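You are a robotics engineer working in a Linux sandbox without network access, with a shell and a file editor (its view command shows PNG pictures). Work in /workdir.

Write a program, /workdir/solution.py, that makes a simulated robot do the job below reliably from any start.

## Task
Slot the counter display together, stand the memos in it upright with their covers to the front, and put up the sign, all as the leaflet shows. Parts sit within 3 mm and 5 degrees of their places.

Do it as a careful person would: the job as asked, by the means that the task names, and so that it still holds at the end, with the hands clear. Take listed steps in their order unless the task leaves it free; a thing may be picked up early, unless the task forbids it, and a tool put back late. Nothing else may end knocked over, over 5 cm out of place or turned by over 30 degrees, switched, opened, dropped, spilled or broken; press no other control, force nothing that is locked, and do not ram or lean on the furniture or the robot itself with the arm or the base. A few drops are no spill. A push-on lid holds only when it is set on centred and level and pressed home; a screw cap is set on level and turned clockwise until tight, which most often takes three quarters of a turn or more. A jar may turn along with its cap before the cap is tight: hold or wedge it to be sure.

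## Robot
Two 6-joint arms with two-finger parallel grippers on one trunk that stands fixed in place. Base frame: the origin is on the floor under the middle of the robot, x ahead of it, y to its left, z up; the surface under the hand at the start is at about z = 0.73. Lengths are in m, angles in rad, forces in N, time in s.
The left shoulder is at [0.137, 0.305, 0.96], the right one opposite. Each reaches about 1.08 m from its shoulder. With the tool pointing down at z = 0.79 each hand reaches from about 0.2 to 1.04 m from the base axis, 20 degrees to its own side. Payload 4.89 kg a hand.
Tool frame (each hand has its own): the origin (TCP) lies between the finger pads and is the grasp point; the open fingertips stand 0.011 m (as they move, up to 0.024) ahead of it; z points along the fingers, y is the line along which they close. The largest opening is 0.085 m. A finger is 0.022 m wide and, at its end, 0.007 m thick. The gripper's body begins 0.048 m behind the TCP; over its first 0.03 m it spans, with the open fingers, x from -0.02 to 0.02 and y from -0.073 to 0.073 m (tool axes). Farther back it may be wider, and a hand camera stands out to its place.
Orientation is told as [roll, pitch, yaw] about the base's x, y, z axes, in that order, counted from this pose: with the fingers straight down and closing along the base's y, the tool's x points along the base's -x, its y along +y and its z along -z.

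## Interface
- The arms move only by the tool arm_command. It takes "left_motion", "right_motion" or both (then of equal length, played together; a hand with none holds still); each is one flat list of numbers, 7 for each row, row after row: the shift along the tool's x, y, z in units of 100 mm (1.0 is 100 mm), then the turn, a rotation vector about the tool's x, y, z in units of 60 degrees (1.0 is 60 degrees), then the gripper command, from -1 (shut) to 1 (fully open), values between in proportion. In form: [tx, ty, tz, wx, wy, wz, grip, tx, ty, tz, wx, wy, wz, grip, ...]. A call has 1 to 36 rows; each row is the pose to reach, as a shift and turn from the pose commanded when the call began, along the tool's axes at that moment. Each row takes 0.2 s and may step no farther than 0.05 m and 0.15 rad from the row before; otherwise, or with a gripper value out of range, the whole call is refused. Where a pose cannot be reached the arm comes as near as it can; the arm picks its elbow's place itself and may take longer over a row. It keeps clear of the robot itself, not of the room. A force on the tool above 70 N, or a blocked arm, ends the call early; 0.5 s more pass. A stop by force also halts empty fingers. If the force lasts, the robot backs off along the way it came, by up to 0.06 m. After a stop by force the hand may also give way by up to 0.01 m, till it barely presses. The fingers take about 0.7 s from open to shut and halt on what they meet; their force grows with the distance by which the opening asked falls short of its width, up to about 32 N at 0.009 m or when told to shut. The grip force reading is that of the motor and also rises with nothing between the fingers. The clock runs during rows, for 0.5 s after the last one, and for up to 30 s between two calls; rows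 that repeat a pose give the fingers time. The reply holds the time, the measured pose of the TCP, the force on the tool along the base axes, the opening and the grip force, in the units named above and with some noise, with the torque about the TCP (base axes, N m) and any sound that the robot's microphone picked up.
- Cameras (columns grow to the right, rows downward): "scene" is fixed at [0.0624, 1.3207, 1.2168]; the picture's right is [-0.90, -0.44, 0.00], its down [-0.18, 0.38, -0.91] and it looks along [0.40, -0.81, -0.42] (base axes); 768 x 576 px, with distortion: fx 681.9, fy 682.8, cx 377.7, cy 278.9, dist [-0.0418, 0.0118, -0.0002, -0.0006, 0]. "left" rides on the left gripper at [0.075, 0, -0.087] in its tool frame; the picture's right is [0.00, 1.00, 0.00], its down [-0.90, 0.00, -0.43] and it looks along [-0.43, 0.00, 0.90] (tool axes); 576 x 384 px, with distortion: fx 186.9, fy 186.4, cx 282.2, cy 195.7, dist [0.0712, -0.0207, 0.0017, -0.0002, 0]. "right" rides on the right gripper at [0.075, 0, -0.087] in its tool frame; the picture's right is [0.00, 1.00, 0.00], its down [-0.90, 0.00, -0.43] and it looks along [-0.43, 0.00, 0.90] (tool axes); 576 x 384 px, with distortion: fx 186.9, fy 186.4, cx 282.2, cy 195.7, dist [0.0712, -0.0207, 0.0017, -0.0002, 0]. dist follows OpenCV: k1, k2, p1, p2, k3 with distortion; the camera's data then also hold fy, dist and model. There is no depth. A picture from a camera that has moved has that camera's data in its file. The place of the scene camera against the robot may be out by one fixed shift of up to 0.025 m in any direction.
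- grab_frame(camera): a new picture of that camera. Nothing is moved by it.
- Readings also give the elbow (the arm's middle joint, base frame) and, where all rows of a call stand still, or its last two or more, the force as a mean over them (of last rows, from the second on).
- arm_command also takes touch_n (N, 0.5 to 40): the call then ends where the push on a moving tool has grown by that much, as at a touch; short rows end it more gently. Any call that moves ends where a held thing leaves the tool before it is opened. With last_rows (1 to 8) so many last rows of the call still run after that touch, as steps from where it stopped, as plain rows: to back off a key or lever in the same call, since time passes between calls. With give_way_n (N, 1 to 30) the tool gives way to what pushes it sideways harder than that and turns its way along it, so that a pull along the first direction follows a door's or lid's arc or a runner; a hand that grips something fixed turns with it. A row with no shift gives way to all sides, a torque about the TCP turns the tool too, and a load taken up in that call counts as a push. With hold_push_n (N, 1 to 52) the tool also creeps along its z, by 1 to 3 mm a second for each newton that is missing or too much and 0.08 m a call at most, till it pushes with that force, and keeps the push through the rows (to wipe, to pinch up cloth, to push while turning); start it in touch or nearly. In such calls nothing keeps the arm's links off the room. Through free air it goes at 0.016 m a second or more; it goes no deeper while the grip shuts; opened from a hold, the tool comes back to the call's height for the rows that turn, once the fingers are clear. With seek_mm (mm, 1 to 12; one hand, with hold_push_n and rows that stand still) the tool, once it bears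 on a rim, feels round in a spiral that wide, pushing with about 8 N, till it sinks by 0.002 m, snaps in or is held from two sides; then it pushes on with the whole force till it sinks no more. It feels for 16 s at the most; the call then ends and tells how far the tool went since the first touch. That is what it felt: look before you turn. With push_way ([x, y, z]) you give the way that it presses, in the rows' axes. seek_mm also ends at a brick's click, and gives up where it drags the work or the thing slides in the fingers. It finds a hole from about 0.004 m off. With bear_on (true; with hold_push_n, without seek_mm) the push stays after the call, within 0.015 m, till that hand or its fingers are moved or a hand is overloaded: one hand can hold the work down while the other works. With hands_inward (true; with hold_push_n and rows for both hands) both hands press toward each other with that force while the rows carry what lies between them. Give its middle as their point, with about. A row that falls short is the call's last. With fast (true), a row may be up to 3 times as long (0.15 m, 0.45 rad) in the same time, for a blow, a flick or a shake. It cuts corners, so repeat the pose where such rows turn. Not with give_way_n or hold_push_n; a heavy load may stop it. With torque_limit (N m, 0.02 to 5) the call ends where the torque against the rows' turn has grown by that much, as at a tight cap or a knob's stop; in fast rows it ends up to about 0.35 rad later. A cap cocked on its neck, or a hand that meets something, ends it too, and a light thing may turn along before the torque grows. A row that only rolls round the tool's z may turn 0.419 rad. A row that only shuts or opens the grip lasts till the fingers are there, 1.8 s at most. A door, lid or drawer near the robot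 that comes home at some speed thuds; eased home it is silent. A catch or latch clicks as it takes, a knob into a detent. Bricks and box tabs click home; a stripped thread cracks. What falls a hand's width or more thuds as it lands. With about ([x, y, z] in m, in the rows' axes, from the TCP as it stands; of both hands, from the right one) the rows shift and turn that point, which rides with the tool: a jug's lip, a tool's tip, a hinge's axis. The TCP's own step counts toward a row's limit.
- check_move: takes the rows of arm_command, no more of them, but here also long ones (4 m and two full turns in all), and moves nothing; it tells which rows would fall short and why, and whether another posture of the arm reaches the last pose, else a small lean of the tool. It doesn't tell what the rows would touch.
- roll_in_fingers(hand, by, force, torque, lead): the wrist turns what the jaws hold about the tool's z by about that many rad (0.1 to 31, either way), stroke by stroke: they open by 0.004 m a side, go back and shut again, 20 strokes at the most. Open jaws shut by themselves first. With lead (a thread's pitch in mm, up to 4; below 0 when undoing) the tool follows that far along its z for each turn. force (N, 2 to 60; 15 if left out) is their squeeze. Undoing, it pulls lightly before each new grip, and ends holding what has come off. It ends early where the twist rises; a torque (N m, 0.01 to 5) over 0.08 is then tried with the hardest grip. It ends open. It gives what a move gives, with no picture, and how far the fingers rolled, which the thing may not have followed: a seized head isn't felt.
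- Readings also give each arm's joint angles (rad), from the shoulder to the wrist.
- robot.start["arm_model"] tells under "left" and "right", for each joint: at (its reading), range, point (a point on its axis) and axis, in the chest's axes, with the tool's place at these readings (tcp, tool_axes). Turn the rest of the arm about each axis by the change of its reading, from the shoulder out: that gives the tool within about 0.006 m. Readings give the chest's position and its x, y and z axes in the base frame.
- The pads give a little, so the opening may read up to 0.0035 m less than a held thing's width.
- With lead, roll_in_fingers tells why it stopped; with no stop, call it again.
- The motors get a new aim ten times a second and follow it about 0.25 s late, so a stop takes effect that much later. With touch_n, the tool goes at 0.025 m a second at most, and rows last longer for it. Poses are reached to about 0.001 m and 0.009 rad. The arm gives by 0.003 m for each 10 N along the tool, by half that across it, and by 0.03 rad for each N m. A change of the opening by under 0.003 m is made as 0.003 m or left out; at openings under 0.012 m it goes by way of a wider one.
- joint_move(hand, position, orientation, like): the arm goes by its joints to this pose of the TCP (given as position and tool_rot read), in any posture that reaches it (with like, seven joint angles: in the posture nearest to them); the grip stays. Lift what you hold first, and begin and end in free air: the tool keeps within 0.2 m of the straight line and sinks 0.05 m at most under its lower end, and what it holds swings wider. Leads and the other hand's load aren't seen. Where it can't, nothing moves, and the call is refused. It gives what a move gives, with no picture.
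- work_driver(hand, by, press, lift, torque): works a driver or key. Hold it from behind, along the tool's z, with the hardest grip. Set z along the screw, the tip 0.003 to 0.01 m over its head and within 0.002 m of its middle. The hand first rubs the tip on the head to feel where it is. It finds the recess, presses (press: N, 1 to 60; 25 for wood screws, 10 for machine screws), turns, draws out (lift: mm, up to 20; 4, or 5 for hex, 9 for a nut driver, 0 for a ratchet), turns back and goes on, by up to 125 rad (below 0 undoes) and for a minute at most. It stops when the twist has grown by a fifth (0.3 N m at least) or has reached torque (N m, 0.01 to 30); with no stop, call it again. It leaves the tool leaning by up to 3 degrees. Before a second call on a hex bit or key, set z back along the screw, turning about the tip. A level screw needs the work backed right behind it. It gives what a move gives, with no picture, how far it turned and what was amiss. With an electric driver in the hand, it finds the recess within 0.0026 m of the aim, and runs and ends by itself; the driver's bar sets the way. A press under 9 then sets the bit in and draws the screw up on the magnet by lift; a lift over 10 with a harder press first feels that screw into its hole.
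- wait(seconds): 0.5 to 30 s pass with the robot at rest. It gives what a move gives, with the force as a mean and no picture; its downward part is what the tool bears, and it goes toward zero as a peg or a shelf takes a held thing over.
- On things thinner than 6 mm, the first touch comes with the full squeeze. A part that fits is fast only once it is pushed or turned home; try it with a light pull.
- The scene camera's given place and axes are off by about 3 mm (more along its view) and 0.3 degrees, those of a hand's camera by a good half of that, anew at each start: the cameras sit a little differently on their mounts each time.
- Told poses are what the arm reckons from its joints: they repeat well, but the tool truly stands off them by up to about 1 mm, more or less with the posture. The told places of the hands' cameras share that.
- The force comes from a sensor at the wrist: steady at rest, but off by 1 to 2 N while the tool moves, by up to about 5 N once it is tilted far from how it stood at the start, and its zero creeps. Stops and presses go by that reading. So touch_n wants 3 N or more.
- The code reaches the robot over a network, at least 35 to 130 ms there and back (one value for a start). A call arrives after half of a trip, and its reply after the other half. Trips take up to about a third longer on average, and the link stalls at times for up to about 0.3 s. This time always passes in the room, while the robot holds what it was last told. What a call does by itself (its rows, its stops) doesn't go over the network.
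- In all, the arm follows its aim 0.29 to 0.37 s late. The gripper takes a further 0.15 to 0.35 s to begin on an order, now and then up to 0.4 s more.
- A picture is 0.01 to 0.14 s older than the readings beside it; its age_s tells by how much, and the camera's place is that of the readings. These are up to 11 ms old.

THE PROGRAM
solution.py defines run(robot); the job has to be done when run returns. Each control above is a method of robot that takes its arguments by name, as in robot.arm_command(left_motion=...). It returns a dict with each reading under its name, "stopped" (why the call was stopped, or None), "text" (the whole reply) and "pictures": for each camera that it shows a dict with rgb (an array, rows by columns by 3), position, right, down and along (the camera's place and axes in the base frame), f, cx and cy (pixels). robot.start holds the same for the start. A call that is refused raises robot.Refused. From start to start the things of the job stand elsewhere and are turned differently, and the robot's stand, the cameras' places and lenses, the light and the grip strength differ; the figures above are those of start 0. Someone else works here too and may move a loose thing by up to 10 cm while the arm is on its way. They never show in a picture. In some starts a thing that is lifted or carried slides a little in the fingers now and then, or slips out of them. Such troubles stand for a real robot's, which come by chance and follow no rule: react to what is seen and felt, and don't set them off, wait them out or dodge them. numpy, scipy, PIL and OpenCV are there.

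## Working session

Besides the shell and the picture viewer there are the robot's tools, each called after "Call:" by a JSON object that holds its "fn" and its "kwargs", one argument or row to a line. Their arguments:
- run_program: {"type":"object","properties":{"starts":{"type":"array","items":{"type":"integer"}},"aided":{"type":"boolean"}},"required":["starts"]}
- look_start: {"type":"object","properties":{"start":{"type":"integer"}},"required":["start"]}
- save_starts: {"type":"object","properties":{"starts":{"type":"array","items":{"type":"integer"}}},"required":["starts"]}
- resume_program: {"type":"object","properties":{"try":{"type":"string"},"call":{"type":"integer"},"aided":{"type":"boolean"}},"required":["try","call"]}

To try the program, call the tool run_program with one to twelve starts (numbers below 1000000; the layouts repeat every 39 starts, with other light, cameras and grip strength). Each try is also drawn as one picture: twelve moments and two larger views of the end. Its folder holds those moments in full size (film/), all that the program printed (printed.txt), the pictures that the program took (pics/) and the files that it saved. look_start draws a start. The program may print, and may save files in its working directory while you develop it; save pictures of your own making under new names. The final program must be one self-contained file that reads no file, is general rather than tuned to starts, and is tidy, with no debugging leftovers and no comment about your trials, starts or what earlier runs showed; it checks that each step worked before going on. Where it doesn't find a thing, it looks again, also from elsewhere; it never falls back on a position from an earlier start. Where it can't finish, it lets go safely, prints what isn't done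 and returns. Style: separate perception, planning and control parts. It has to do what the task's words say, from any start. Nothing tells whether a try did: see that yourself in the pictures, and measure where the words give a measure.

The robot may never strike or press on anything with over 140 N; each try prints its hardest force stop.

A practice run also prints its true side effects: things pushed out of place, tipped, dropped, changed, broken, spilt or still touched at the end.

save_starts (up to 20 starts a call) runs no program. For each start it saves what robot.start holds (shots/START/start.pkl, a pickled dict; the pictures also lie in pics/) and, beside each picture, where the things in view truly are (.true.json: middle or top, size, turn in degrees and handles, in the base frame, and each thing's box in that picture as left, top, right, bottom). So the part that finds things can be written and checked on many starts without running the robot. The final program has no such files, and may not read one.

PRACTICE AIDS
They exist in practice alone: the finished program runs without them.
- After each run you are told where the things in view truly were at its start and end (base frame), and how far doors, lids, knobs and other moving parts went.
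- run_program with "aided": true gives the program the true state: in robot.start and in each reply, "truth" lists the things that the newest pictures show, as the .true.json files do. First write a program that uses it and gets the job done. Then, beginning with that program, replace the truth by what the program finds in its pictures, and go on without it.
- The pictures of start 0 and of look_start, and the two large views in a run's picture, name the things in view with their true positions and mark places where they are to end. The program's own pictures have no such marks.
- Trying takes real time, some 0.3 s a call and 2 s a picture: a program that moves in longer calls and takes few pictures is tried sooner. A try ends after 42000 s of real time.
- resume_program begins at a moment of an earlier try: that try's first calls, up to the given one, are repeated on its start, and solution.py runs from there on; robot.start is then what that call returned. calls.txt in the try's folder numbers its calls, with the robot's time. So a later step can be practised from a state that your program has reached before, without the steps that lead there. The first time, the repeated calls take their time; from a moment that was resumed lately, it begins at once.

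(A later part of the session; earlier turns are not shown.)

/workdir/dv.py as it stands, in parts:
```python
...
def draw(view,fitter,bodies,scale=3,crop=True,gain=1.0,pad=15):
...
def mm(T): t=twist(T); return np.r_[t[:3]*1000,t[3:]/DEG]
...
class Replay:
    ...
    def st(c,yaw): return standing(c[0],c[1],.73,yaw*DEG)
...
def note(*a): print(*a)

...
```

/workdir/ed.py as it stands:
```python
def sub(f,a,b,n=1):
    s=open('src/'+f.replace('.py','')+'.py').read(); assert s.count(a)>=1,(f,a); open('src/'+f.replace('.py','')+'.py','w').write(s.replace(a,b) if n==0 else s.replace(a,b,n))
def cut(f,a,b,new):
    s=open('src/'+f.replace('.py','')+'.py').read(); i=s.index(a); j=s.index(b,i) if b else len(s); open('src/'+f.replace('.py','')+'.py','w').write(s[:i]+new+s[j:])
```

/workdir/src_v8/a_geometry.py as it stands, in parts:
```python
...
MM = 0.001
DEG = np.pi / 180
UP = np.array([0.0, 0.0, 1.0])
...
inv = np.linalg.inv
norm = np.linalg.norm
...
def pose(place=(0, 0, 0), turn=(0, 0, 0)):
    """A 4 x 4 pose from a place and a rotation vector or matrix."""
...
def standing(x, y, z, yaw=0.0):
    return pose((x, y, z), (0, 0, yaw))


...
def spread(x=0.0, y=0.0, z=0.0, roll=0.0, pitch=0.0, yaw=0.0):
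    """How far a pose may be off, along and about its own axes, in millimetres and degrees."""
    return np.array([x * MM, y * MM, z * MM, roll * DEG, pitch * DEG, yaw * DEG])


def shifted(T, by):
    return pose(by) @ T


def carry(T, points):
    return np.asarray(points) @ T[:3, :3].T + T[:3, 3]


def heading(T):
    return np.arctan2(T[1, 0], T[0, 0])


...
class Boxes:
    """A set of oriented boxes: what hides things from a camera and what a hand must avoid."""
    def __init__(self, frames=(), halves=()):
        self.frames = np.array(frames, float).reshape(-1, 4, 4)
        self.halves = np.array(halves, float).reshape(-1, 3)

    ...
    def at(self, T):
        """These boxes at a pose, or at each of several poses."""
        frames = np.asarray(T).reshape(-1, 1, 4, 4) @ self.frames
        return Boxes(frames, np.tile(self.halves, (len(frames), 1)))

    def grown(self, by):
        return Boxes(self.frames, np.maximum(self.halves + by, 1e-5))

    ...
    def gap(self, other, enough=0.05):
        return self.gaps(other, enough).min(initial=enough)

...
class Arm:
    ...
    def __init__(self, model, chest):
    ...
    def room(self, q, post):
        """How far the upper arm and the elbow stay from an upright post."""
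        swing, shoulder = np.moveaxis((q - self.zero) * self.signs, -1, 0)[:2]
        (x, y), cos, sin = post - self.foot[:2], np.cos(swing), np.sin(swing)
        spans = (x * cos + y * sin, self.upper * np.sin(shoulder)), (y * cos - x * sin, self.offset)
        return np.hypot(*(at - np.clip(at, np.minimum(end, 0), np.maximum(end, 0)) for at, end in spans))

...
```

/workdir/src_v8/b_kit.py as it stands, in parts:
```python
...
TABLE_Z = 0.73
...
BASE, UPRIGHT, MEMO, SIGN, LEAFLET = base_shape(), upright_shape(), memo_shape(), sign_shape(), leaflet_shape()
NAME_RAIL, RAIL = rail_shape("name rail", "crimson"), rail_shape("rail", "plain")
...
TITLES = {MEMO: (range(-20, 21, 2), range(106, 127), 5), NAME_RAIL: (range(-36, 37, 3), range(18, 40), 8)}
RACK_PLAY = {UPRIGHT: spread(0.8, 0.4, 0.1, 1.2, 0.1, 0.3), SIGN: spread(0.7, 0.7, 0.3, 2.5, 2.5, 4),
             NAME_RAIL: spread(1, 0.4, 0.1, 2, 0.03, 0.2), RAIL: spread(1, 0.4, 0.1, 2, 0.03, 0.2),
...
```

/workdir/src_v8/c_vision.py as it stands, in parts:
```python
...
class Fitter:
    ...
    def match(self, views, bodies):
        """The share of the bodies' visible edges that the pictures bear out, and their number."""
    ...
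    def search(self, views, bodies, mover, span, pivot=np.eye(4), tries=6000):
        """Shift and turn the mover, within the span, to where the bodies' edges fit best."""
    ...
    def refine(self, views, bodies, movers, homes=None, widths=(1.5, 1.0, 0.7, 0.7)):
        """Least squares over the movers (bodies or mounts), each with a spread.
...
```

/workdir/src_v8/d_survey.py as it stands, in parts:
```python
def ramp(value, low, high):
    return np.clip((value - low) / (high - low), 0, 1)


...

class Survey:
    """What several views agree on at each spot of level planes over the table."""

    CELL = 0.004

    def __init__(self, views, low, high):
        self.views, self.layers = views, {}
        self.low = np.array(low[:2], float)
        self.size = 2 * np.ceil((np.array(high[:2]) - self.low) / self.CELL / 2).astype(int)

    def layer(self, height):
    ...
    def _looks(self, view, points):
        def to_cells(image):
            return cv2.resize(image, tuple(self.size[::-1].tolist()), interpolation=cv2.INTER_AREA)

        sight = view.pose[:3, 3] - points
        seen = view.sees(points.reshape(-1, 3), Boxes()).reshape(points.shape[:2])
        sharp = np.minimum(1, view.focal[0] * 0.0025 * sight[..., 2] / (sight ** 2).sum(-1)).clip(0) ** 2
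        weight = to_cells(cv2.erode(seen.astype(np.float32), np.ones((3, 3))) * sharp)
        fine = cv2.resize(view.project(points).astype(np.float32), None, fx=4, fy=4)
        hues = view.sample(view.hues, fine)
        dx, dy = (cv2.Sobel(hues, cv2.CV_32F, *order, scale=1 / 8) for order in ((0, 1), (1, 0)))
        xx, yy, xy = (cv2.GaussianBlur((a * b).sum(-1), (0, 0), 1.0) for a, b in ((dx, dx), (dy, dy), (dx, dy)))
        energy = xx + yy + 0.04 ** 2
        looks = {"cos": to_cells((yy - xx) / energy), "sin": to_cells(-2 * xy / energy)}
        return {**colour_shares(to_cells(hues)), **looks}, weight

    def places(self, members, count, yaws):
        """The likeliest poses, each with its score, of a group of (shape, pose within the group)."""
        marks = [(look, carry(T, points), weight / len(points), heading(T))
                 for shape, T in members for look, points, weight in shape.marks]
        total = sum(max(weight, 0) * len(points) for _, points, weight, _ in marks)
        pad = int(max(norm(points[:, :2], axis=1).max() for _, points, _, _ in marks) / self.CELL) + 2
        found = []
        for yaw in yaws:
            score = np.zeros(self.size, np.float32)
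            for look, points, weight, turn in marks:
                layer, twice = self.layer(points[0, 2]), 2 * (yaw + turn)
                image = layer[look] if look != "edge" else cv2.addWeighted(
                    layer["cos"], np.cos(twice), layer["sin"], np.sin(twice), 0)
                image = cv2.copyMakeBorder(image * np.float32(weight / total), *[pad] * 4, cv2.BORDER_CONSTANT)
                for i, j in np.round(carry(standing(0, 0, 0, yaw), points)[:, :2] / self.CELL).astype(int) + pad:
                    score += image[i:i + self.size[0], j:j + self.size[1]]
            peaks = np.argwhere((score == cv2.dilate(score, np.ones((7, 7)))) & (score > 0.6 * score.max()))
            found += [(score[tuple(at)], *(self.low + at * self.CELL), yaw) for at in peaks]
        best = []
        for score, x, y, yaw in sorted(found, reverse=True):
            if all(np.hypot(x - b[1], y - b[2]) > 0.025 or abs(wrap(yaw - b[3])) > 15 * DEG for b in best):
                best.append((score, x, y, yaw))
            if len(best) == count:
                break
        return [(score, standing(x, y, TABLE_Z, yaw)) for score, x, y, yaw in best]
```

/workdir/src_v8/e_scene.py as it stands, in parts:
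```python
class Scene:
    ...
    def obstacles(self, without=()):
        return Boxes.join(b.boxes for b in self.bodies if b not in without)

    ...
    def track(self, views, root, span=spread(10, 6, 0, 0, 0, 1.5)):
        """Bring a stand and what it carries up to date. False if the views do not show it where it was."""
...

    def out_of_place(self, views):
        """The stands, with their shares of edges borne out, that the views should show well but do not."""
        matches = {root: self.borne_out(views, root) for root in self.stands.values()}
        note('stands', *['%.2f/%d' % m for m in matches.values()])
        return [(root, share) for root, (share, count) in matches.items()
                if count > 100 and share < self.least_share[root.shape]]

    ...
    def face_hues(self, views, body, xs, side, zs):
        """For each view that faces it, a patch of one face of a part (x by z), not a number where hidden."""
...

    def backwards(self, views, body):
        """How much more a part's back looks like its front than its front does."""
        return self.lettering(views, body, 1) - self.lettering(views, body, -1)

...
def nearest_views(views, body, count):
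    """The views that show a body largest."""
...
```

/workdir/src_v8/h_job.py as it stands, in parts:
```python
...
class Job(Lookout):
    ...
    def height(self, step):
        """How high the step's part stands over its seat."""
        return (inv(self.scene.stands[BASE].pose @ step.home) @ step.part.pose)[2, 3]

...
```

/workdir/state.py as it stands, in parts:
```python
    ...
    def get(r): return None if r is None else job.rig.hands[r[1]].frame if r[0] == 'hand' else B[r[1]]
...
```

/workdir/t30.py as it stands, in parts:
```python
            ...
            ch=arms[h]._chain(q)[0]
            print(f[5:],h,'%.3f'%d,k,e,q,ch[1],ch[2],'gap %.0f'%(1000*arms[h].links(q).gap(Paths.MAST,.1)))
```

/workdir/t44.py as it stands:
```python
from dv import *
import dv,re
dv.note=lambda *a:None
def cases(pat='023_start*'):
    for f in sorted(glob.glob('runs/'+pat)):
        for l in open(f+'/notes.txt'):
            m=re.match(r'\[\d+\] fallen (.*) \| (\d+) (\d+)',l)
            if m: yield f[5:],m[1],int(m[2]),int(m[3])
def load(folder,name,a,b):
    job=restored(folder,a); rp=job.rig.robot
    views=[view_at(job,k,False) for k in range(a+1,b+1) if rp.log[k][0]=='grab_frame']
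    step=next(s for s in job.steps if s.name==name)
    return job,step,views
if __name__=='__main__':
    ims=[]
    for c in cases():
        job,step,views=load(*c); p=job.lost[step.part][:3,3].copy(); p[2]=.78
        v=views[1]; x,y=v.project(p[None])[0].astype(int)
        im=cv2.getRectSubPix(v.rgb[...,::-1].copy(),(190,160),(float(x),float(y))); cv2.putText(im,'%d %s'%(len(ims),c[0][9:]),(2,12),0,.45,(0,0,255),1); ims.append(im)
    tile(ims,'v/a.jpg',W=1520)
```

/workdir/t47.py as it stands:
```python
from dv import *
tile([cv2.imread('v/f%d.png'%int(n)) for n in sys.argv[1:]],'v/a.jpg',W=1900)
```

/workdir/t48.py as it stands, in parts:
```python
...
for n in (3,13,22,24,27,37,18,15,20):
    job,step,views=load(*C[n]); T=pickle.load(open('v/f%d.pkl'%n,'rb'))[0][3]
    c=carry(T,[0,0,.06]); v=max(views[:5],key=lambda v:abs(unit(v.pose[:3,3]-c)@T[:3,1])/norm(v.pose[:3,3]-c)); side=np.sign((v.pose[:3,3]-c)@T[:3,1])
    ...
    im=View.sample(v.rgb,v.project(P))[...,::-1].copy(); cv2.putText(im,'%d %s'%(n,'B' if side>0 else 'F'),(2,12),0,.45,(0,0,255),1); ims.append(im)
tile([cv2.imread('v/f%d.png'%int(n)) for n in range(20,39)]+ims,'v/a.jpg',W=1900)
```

```bash
cd /workdir && cat > e_tmp.py <<'E'
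from ed import *
sub('b_kit','''RACK_PLAY = {''','''# For parts that lie about: a colour with its weight and where it shows (xs, zs), and the pale print on the
# front (-1) and the back (1) as (side, x0, x1, z0, z1, paleness).
COATS = {UPRIGHT: ("birch", 0.3, (-20, 0, 25), (10, 32, 54)), SIGN: ("yellow", 0.3, (15, 30, 45), (92, 112)),
         NAME_RAIL: ("crimson", 0.5, range(-135, 136, 30), (10, 30)), RAIL: ("plain", 0.1, range(-135, 136, 30), (20,)),
         MEMO: ("cover", 0.5, (-25, 0, 30), (10, 45, 80, 115))}
PRINTS = {MEMO: ((-1, -26, 28, 112, 119, 0.4), (-1, 11, 33, 9, 16, 0.7), (1, -11, 15, 9, 19, 0.7)),
          NAME_RAIL: ((-1, -34, 34, 25, 33, 0.4),)}
RACK_PLAY = {''')
sub('d_survey','''    def __init__(self, views, low, high):
        self.views, self.layers = views, {}''','''    def __init__(self, views, low, high, hiding=Boxes()):
        self.views, self.hiding, self.layers = views, hiding, {}''')
sub('d_survey','points.reshape(-1, 3), Boxes())','points.reshape(-1, 3), self.hiding)')
sub('d_survey','''for score, x, y, yaw in best]
''','''for score, x, y, yaw in best]

    def sprawls(self, part, floors):
        """Poses, the likeliest first, in which a part may rest with an edge on one of the floors."""
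        shape, pad, tallest, found = part.shape, 40, 0.135, []
        colour, weight, xs, zs = COATS[shape]
        coat, middle = np.array(list(itertools.product(xs, [0], zs))) * MM, shape.boxes.corners().mean(0)
        layers = [self.layer(height) for height in np.arange(0, max(floors) + tallest + 2 * self.CELL, self.CELL)]
        cos, sin, tint = (np.array([layer[look] for layer in layers]) for look in ("cos", "sin", part.colour or colour))
        looks = [(cos * np.cos(twice) + sin * np.sin(twice)) / 30 for twice in np.arange(12) * np.pi / 6]
        looks = np.pad(np.int16(1e4 * np.array(looks + [tint * weight / len(coat)])), [(0, 0)] * 2 + [(pad, pad)] * 2)
        looks = np.lib.stride_tricks.sliding_window_view(looks, self.size, (2, 3))
        for side, tilt, floor in itertools.product((0, 90), range(0, 360, 6), floors):
            T = resting(shape, pose(turn=tilt * DEG * X) @ pose(turn=side * DEG * Y) @ pose(-middle), floor)
            if shape.boxes.at(T).corners()[:, 2].max() > floor + tallest:
                continue
            ways = shape.edges[:, 1:] @ T[:3, :3].T
            shown = np.nonzero((ways[:, 1:, 2].max(1) > 0.3) & (abs(ways[:, 0, 2]) < 0.7))[0]
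            shown = shown[np.linspace(0, len(shown) - 1, 30).astype(int)]
            points, angles = carry(T, np.r_[shape.edges[shown, 0], coat]), np.arctan2(*ways[shown, 0, 1::-1].T)
            for yaw in np.arange(0, 360, 4) * DEG:
                i, j, level = np.round(carry(standing(0, 0, 0, yaw), points) / self.CELL).astype(int).T
                look = np.r_[np.round((angles + yaw) / (15 * DEG)).astype(int) % 12, [12] * len(coat)]
                score = looks[look, level, i + pad, j + pad].sum(0, dtype=np.int16)
                spot = self.low + self.CELL * np.array(np.unravel_index(score.argmax(), score.shape))
                found.append((score.max(), standing(*spot, TABLE_Z, yaw) @ T))
        return [T for _, T in sorted(found, key=lambda entry: -entry[0])]
''')
sub('d_survey','''class Survey:''','''def resting(shape, T, floor):
    """A pose, raised or lowered until the shape's lowest corner is at the floor's height."""
    return shifted(T, (floor - shape.boxes.at(T).corners()[:, 2].min()) * UP)


class Survey:''')
sub('e_scene','''    def out_of_place(''','''    def fallen_poses(self, views, part, dropped, floors):
        """Where a dropped part may be: tipped over on the spot, or wherever the views suggest and it has room."""
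        shape, others, spot = part.shape, self.obstacles([part]), dropped[:2, 3]
        upright, likely = standing(*spot, 0, heading(dropped)), []
        for T in Survey(views, spot - 0.22, spot + 0.22, others.grown(0.002)).sprawls(part, floors)[:6000]:
            boxes = shape.boxes.at(T)
            corners = boxes.corners()
            if len(likely) < 25 and all(norm(corners - other, axis=1).max() > 0.015 for _, other in likely):
                if -0.007 < boxes.gap(others) < (np.inf if corners[:, 2].min() < TABLE_Z + 0.003 else 0.006):
                    likely.append((T, corners))
        return [resting(shape, upright @ pose(aside * MM * Y, tilt * DEG * X), TABLE_Z + floors[-1])
                for aside in (-16, 0, 16) for tilt in range(-96, 97, 12)] + [T for T, _ in likely]

    def find_fallen(self, views, part, dropped, floors):
        """Find a part that lies or leans loose near where it was dropped. Returns the share of its edges borne out."""
        shape, others = part.shape, self.obstacles([part])
        pivot = pose(shape.edges[:, 0].min(0) / 2 + shape.edges[:, 0].max(0) / 2)

        def fitted(start, spans):
            part.local = start
            for span in spans:
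                self.fitter.search(nearest_views(views, part, 4), [part], part, span, pivot, 800)
            self.fitter.refine(views, [part], {part: spread(3, 3, 3, 3, 3, 3)})
            share, count = self.fitter.match(views, [part])
            sunk = max(-part.boxes.gap(others), TABLE_Z - part.boxes.corners()[:, 2].min())
            return share * ramp(count, 0, 60 * len(views)) - 0.3 * ramp(sunk, 0.003, 0.012), part.local

        def turned(T):
            share, T = fitted(T, spans[1:])
            return share + 0.05 * T[:3, 0] @ dropped[:3, 0] + 0.05 * T[2, 2] + self.printed(views, part), share, T

        part.parent, spans = None, (spread(0, 10, 0, 7, 0, 7), spread(9, 0, 6, 0, 5, 0), spread(0, 6, 0, 3, 0, 3))
        found = sorted((fitted(T, spans) for T in self.fallen_poses(views, part, dropped, floors)), key=lambda e: -e[0])
        flips = [turned(T @ pivot @ pose(turn=np.pi * axis) @ inv(pivot)) for _, T in found[:3] for axis in (0 * X, X, Y, Z)]
        note('fallen', part.shape.name, *[s for s, _ in found[:5]], '|', *['%.2f/%.2f' % f[:2] for f in flips])
        _, share, part.local = max(flips, key=lambda entry: entry[0])
        return share

    def out_of_place(''')
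sub('e_scene','''    def backwards(''','''    def printed(self, views, body):
        """How well the views show a part's print where it belongs, from -0.3 to 0.3."""
        total = 0.0
        for side, x0, x1, z0, z1, paleness in PRINTS.get(body.shape, ()):
            for patch in self.face_hues(views, body, range(x0, x1), side, [*range(z0, z1), z0 - 5, z1 + 4]):
                chroma = norm(patch[np.isfinite(patch).all((1, 2)), :, 1:], axis=-1)
                pale = 1 - chroma[:, :-2].mean(1) / (chroma[:, -2:].mean(1) + 0.01)
                total += (2 * pale.clip(0, 1) - 0.6 * paleness).sum() / (x1 - x0)
        return np.clip(0.15 * total, -0.3, 0.3)

    def backwards(''')
E
python3 e_tmp.py && cat > t45.py <<'E'
from t44 import *
import time
def find(job,step,views):
    sc=job.scene; part=step.part; st=step.origin[0]; t=time.time()
    dv.note=lambda *a:None; ok=sc.track(views,st)
    dv.note=lambda *a:print(*['%.2f'%x if isinstance(x,float) else x for x in a[2:]],end=' ')
    share=sc.find_fallen(views,part,job.lost[part],(0,st.shape.boxes.corners()[:8,2].max()))
    tr=[t for t in job.rig.robot.log[job.last][2].get('truth',[])]; c=carry(part.pose,part.shape.boxes.corners().min(0)/2+part.shape.boxes.corners().max(0)/2)
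    e=min(norm(np.array(t['centre'])-c) for t in tr)
    print('\n    => %.2f'%share,'trk',ok,'gap %.0f'%(1000*part.boxes.gap(sc.obstacles())),'low %.1f'%(1000*part.boxes.corners()[:,2].min()-730),'err %.1f'%(e*1000),'z %.2f x %.2f'%(part.pose[2,2],part.pose[:3,0]@job.lost[part][:3,0]),'%.0fs'%(time.time()-t),flush=True)
    return share
if __name__=='__main__':
    C=list(cases())
    for n in map(int,sys.argv[1:]):
        job,step,views=load(*C[n]); job.last=C[n][3]-1; print(n,C[n][1][:10],end=' ')
        s=find(job,step,views); pickle.dump([(s,0,0,step.part.local)],open('v/f%d.pkl'%n,'wb'))
        ims=[draw(v,job.scene.fitter,[step.part],scale=2,pad=25) for v in views[1:4:2]]
        ims=[cv2.resize(im,None,fx=190/max(im.shape),fy=190/max(im.shape),interpolation=cv2.INTER_AREA) for im in ims]
        im=np.hstack([cv2.copyMakeBorder(i,0,190-i.shape[0],0,190-i.shape[1],0) for i in ims]); cv2.putText(im,'%d %.2f'%(n,s),(2,12),0,.45,(0,0,255),1); cv2.imwrite('v/f%d.png'%n,im)
E
export OMP_NUM_THREADS=1 OPENBLAS_NUM_THREADS=1; ulimit -v 1800000; (timeout 550 python3 t45.py $(seq 0 19) > o1.txt 2>&1 &  timeout 550 python3 t45.py $(seq 20 38) > o2.txt 2>&1; wait); cat o1.txt o2.txt | paste - - | sed -E 's/\|( [-0-9.]+\/[-0-9.]+)( [-0-9.]+\/[-0-9.]+)( [-0-9.]+\/[-0-9.]+)( [-0-9.]+\/[-0-9.]+).*=>/|\1\2\3\4 =>/' | cut -c1-190
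```

```text
0 orange mem 0.72 0.72 0.72 0.70 0.69 | 0.56/0.72 0.71/0.71 0.87/0.68 0.63/0.70 => 0.68 trk True gap -5 low 25.2 err 0.5 z 0.94 x 1.00 11s
1 upright 1 0.68 0.68 0.68 0.45 0.38 | 0.78/0.68 0.33/0.32 0.20/0.29 0.29/0.30 => 0.68 trk True gap -2 low 21.4 err 1.0 z 0.89 x 1.00 12s
2 name rail 0.54 0.47 0.47 0.46 0.46 | 0.57/0.53 0.57/0.54 0.44/0.54 0.50/0.53 => 0.40 trk True gap -6 low 9.8 err 8.0 z 0.89 x 1.00 13s
3 teal memo  0.80 0.80 0.80 0.80 0.80 | 0.57/0.80 0.56/0.80 1.12/0.77 1.12/0.78 => 0.78 trk True gap 2 low -1.6 err 111.8 z -0.02 x 0.93 11s
4 sign 0.76 0.62 0.58 0.58 0.53 | 0.78/0.76 0.50/0.48 0.13/0.14 0.27/0.29 => 0.76 trk True gap 1 low 0.1 err 116.7 z 0.00 x 0.34 11s
5 orange mem 0.77 0.77 0.76 0.76 0.74 | 0.68/0.77 0.70/0.76 1.13/0.77 0.72/0.77 => 0.77 trk True gap -4 low 25.8 err 0.8 z 0.94 x 1.00 11s
6 upright 1 0.70 0.69 0.69 0.69 0.66 | 0.79/0.69 0.31/0.31 0.23/0.32 0.23/0.24 => 0.69 trk True gap -3 low 21.9 err 0.4 z 0.93 x 1.00 12s
7 name rail 0.81 0.81 0.48 0.45 0.43 | 1.16/0.81 0.71/0.66 0.43/0.66 0.76/0.81 => 0.81 trk True gap -1 low 17.4 err 0.7 z -0.02 x 1.00 13s
8 teal memo  0.68 0.65 0.63 0.63 0.62 | 0.59/0.68 0.68/0.68 0.76/0.63 0.65/0.64 => 0.63 trk True gap -7 low 25.2 err 1.9 z 0.94 x 1.00 11s
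9 sign 0.32 0.32 0.32 0.32 0.30 | 0.06/0.05 0.07/0.06 0.24/0.25 0.22/0.23 => 0.30 trk True gap 23 low -1.0 err 76.9 z -0.01 x 0.02 12s
10 orange mem 0.79 0.79 0.78 0.78 0.76 | 0.69/0.79 0.49/0.78 0.62/0.78 0.86/0.76 => 0.76 trk True gap -5 low 25.2 err 0.4 z 0.93 x 1.00 12s
11 upright 1 0.73 0.67 0.49 0.40 0.38 | 0.79/0.75 0.33/0.27 0.21/0.25 0.26/0.32 => 0.75 trk True gap 0 low -0.3 err 0.1 z -0.23 x 1.00 12s
12 name rail 0.76 0.76 0.76 0.76 0.75 | 1.15/0.75 0.61/0.65 0.44/0.65 0.71/0.75 => 0.76 trk True gap -1 low 17.6 err 0.4 z 1.00 x 1.00 14s
13 teal memo  0.82 0.82 0.81 0.78 0.78 | 0.91/0.82 1.15/0.81 0.83/0.78 1.05/0.78 => 0.82 trk True gap -0 low -0.4 err 123.9 z -0.26 x 0.98 10s
14 sign 0.74 0.63 0.39 0.39 0.34 | 0.76/0.74 0.38/0.39 0.04/0.06 0.19/0.19 => 0.74 trk True gap -0 low -0.1 err 108.7 z 0.22 x 0.20 11s
15 orange mem 0.72 0.72 0.72 0.71 0.68 | 0.71/0.72 0.63/0.71 0.68/0.68 0.77/0.67 => 0.67 trk True gap -7 low 23.4 err 2.1 z 0.94 x 1.00 11s
16 upright 1 0.76 0.76 0.65 0.35 0.28 | 0.75/0.76 0.30/0.31 0.39/0.37 0.46/0.45 => 0.76 trk True gap -0 low 0.1 err 0.8 z 0.00 x -0.27 11s
17 name rail 0.81 0.80 0.80 0.80 0.79 | 1.16/0.80 0.73/0.68 0.45/0.68 0.76/0.80 => 0.80 trk True gap -1 low 17.4 err 0.6 z 0.04 x 1.00 11s
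18 teal memo  0.76 0.74 0.74 0.74 0.74 | 0.81/0.75 1.13/0.74 0.73/0.73 0.90/0.73 => 0.74 trk True gap -5 low 29.9 err 0.5 z 0.90 x 1.00 10s
19 sign 0.49 0.43 0.43 0.42 0.40 | 0.50/0.49 0.44/0.44 0.28/0.28 0.37/0.37 => 0.49 trk True gap -1 low 22.4 err 22.5 z 0.02 x 0.05 11s
20 orange mem 0.85 0.76 0.52 0.50 0.47 | 1.20/0.85 1.10/0.85 0.57/0.76 0.62/0.76 => 0.85 trk True gap -2 low -1.7 err 1.6 z 0.12 x 0.79 11s
21 upright 1 0.68 0.68 0.68 0.65 0.43 | 0.78/0.68 0.41/0.41 0.25/0.35 0.34/0.34 => 0.68 trk True gap 0 low 22.1 err 1.0 z 1.00 x 1.00 12s
22 teal memo  0.90 0.90 0.90 0.90 0.90 | 0.90/0.90 1.12/0.90 0.78/0.87 0.71/0.87 => 0.90 trk True gap 0 low 30.0 err 42.1 z 1.00 x 1.00 11s
23 sign 0.38 0.38 0.36 0.31 0.30 | 0.32/0.39 0.33/0.31 0.32/0.25 0.27/0.30 => 0.39 trk True gap -8 low 10.1 err 11.4 z 1.00 x 1.00 12s
24 orange mem 0.88 0.86 0.86 0.86 0.71 | 1.19/0.88 0.92/0.88 1.15/0.86 0.95/0.86 => 0.88 trk True gap -0 low -0.3 err 0.4 z -0.04 x 0.28 11s
25 upright 1 0.73 0.73 0.60 0.54 0.52 | 0.82/0.73 0.38/0.38 0.25/0.34 0.32/0.33 => 0.73 trk True gap -1 low 21.6 err 0.6 z 0.92 x 1.00 12s
26 name rail 0.76 0.76 0.76 0.76 0.76 | 1.03/0.76 0.66/0.70 0.56/0.70 0.74/0.76 => 0.76 trk True gap -1 low 17.7 err 1.2 z 1.00 x 1.00 12s
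27 teal memo  0.82 0.82 0.82 0.82 0.81 | 0.54/0.82 0.52/0.81 1.18/0.82 1.15/0.81 => 0.82 trk True gap -0 low -0.3 err 1.3 z 0.27 x 1.00 11s
28 sign 0.54 0.52 0.42 0.33 0.33 | 0.77/0.75 0.34/0.33 -0.02/-0.00 0.15/0.15 => 0.75 trk True gap -0 low 0.3 err 104.3 z 0.22 x 0.25 12s
29 orange mem 0.74 0.74 0.69 0.69 0.68 | 0.44/0.74 0.34/0.74 0.75/0.69 1.07/0.68 => 0.68 trk True gap -4 low 26.3 err 1.4 z 0.94 x 1.00 11s
30 upright 1 0.74 0.74 0.52 0.43 0.36 | 0.80/0.74 0.35/0.31 0.24/0.30 0.27/0.30 => 0.74 trk True gap -0 low 21.6 err 1.3 z 0.22 x 1.00 12s
31 name rail 0.69 0.69 0.65 0.65 0.56 | 0.89/0.84 0.66/0.68 0.63/0.68 0.61/0.84 => 0.84 trk True gap 1 low -1.4 err 1.3 z -0.07 x 1.00 14s
32 teal memo  0.69 0.68 0.68 0.65 0.63 | 0.29/0.68 0.51/0.68 0.73/0.63 0.35/0.65 => 0.63 trk True gap -5 low 24.9 err 27.6 z 0.94 x 1.00 12s
33 sign 0.53 0.50 0.46 0.40 0.39 | 0.69/0.67 0.28/0.28 0.25/0.26 0.32/0.32 => 0.67 trk True gap 0 low -0.1 err 100.4 z 0.22 x 0.20 11s
34 orange mem 0.64 0.63 0.63 0.57 0.56 | 0.50/0.64 0.29/0.63 0.87/0.57 0.96/0.56 => 0.56 trk True gap -7 low 30.1 err 0.5 z 0.95 x 1.00 11s
35 upright 1 0.39 0.38 0.38 0.29 0.28 | 0.31/0.21 0.13/0.13 0.02/0.12 0.25/0.25 => 0.37 trk True gap -1 low 20.5 err 14.8 z 1.00 x 1.00 12s
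36 rail 1 0.70 0.70 0.57 0.54 0.48 | 0.75/0.70 0.62/0.57 0.52/0.57 0.65/0.70 => 0.70 trk True gap -0 low 18.5 err 1.1 z 0.00 x 1.00 12s
37 teal memo  0.77 0.77 0.76 0.76 0.76 | 0.42/0.77 0.43/0.77 0.92/0.76 1.09/0.75 => 0.76 trk True gap -1 low -1.6 err 1.4 z -0.26 x 0.99 10s
38 sign 0.69 0.52 0.51 0.45 0.43 | 0.71/0.69 0.43/0.42 -0.08/-0.06 0.13/0.14 => 0.69 trk True gap 0 low -0.3 err 107.4 z 0.10 x 0.30 11s
```

```bash
cd /workdir && cat > t50.py <<'E'
from t44 import *
C=list(cases())
for n in (0,3,5,8,10,13,15,18,20,22,24,27,29,32,34,37,7,12,17,26,31):
    job,step,views=load(*C[n]); part=step.part; T=pickle.load(open('v/f%d.pkl'%n,'rb'))[0][3]; part.parent=None; sh=part.shape; sc=job.scene
    pivot = pose(sh.edges[:, 0].min(0) / 2 + sh.edges[:, 0].max(0) / 2); print(n,end=': ')
    for ax in (0*X,X,Y,Z):
        part.local=T@pivot@pose(turn=np.pi*ax)@inv(pivot); out=[]
        for side, x0, x1, z0, z1, paleness in PRINTS[sh]:
            P=[]
            for patch in sc.face_hues(views, part, range(x0, x1), side, [*range(z0, z1), z0 - 5, z1 + 4]):
                chroma = norm(patch[np.isfinite(patch).all((1, 2)), :, 1:], axis=-1)
                P+=list((1 - chroma[:, :-2].mean(1) / (chroma[:, -2:].mean(1) + 0.01)).clip(0,1))
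            out.append('%.2f*%.1f'%(np.mean(P),len(P)/(x1-x0)) if P else '   -    ')
        print(*out,end=' | ')
    print()
E
python3 t50.py; python3 t47.py 2 19 35 36 23 9
```

```text
0: 0.21*3.8 0.23*0.7    -     |    -        -     0.16*3.6 | 0.16*0.3 0.17*4.7    -     |    -        -        -     | 
3:    -        -     0.76*4.0 | 0.53*4.0 0.00*3.0    -     |    -        -     0.00*3.0 | 0.00*2.8 0.13*3.9    -     | 
5: 0.20*3.3 0.34*3.0    -     |    -        -     0.14*3.1 | 0.17*3.0 0.15*3.0    -     |    -        -     0.13*3.0 | 
8: 0.20*3.1 0.52*0.3    -     |    -        -     0.14*3.2 | 0.53*0.1 0.17*4.0    -     |    -        -        -     | 
10:    -        -        -     |    -     0.04*3.1    -     |    -        -     0.04*3.9 | 0.03*3.7    -        -     | 
13: 0.28*4.0 0.89*4.0    -     |    -        -     0.20*4.0 | 0.40*4.0 0.21*4.0    -     |    -        -     0.29*4.0 | 
15: 0.16*3.7 0.30*0.1    -     |    -        -     0.11*3.8 | 0.29*0.0 0.11*4.0    -     |    -        -        -     | 
18: 0.35*4.6 0.72*3.5    -     |    -        -     0.27*4.8 | 0.35*3.2 0.26*4.0    -     |    -        -     0.23*3.0 | 
20:    -        -     0.83*3.0 | 0.51*2.8 0.01*2.0    -     |    -        -     0.01*2.5 | 0.01*2.5 0.19*3.0    -     | 
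22:    -        -     0.25*1.0 | 0.01*1.0 0.01*1.0    -     | 0.01*0.6    -     0.01*1.0 | 0.01*1.0 0.00*1.0 0.01*0.7 | 
24: 0.25*3.6 0.81*4.0    -     |    -        -     0.16*3.8 | 0.36*4.3 0.18*3.9    -     |    -        -     0.31*4.0 | 
27: 0.54*5.0 0.01*4.0    -     |    -        -     0.85*5.0 | 0.01*4.0 0.16*5.0    -     |    -        -     0.00*4.0 | 
29:    -        -     0.52*5.0 | 0.34*5.0 0.02*5.0    -     |    -        -     0.02*5.0 | 0.02*4.9 0.11*5.0    -     | 
32:    -        -        -     |    -     0.00*5.0    -     |    -        -     0.00*5.0 | 0.00*4.9    -        -     | 
34:    -        -     0.61*4.0 | 0.37*4.0 0.01*3.0    -     | 0.07*0.2    -     0.00*3.8 | 0.01*3.4 0.14*4.0 0.14*0.3 | 
37:    -        -     0.80*4.0 | 0.52*4.0 0.00*6.0    -     |    -        -     0.00*6.0 | 0.00*6.0 0.15*4.0    -     | 
7: 0.52*4.0 |    -     | 0.00*5.0 |    -     | 
12: 0.69*3.0 | 0.00*1.0 | 0.00*2.8 | 0.03*2.0 | 
17: 0.72*5.0 |    -     | 0.00*5.0 |    -     | 
26: 0.70*1.0 | 0.00*1.0 | 0.00*1.1 | 0.06*1.0 | 
31:    -     | 0.00*2.0 |    -     | 0.01*5.0 | 
```

View /workdir/v/a.jpg

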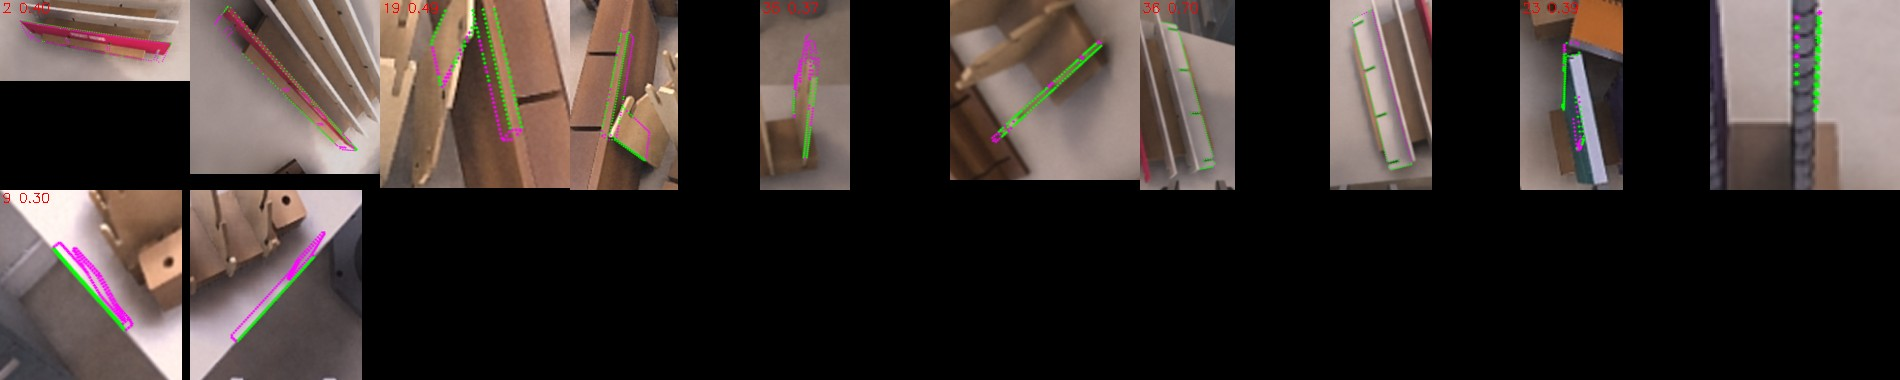

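```bash
cd /workdir && cat > t51.py <<'E'
from t44 import *
C=list(cases())
for n,key in ((2,'name'),(35,'upright'),(19,'sign')):
    job,step,views=load(*C[n]); D=job.lost[step.part]
    for t in job.rig.robot.log[C[n][3]-1][2]['truth']:
        if key in t['name'] and t['foot_top_z'][0]!=0.736: print(n,t['name'],carry(inv(standing(*D[:2,3],.73,heading(D))),t['centre'])*1000,t['yaw']-heading(D)/DEG,t['tilt'],t['foot_top_z'])
    print(mm(inv(standing(*D[:2,3],.73,heading(D)))@pickle.load(open('v/f%d.pkl'%n,'rb'))[0][3]))
E
python3 t51.py
```

```text
[  4.13 -16.42  10.92 -26.52   0.03   0.25]
[-6.98  3.55 20.7  -3.01 -0.26  2.7 ]
[ -40.2   114.97   74.48  113.21    9.55 -111.65]
```

```bash
cd /workdir && sed -i "s/ and t\['foot_top_z'\]\[0\]!=0.736//" t51.py && python3 t51.py
```

```text
2 name rail [ 4.83 -0.08 26.  ] 0.46713791989710884 3 [0.736, 0.776]
[  4.13 -16.42  10.92 -26.52   0.03   0.25]
35 slotted upright [-7.72  4.39 59.  ] -87.59109942207644 3 [0.736, 0.842]
35 slotted upright [  1.37 -38.94  59.  ] -87.59109942207644 2 [0.736, 0.842]
35 slotted upright [  2.85 -78.37  59.  ] -87.59109942207644 2 [0.736, 0.842]
35 slotted upright [   5.21 -118.91   59.  ] -87.59109942207644 2 [0.736, 0.842]
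[-6.98  3.55 20.7  -3.01 -0.26  2.7 ]
[ -40.2   114.97   74.48  113.21    9.55 -111.65]
```

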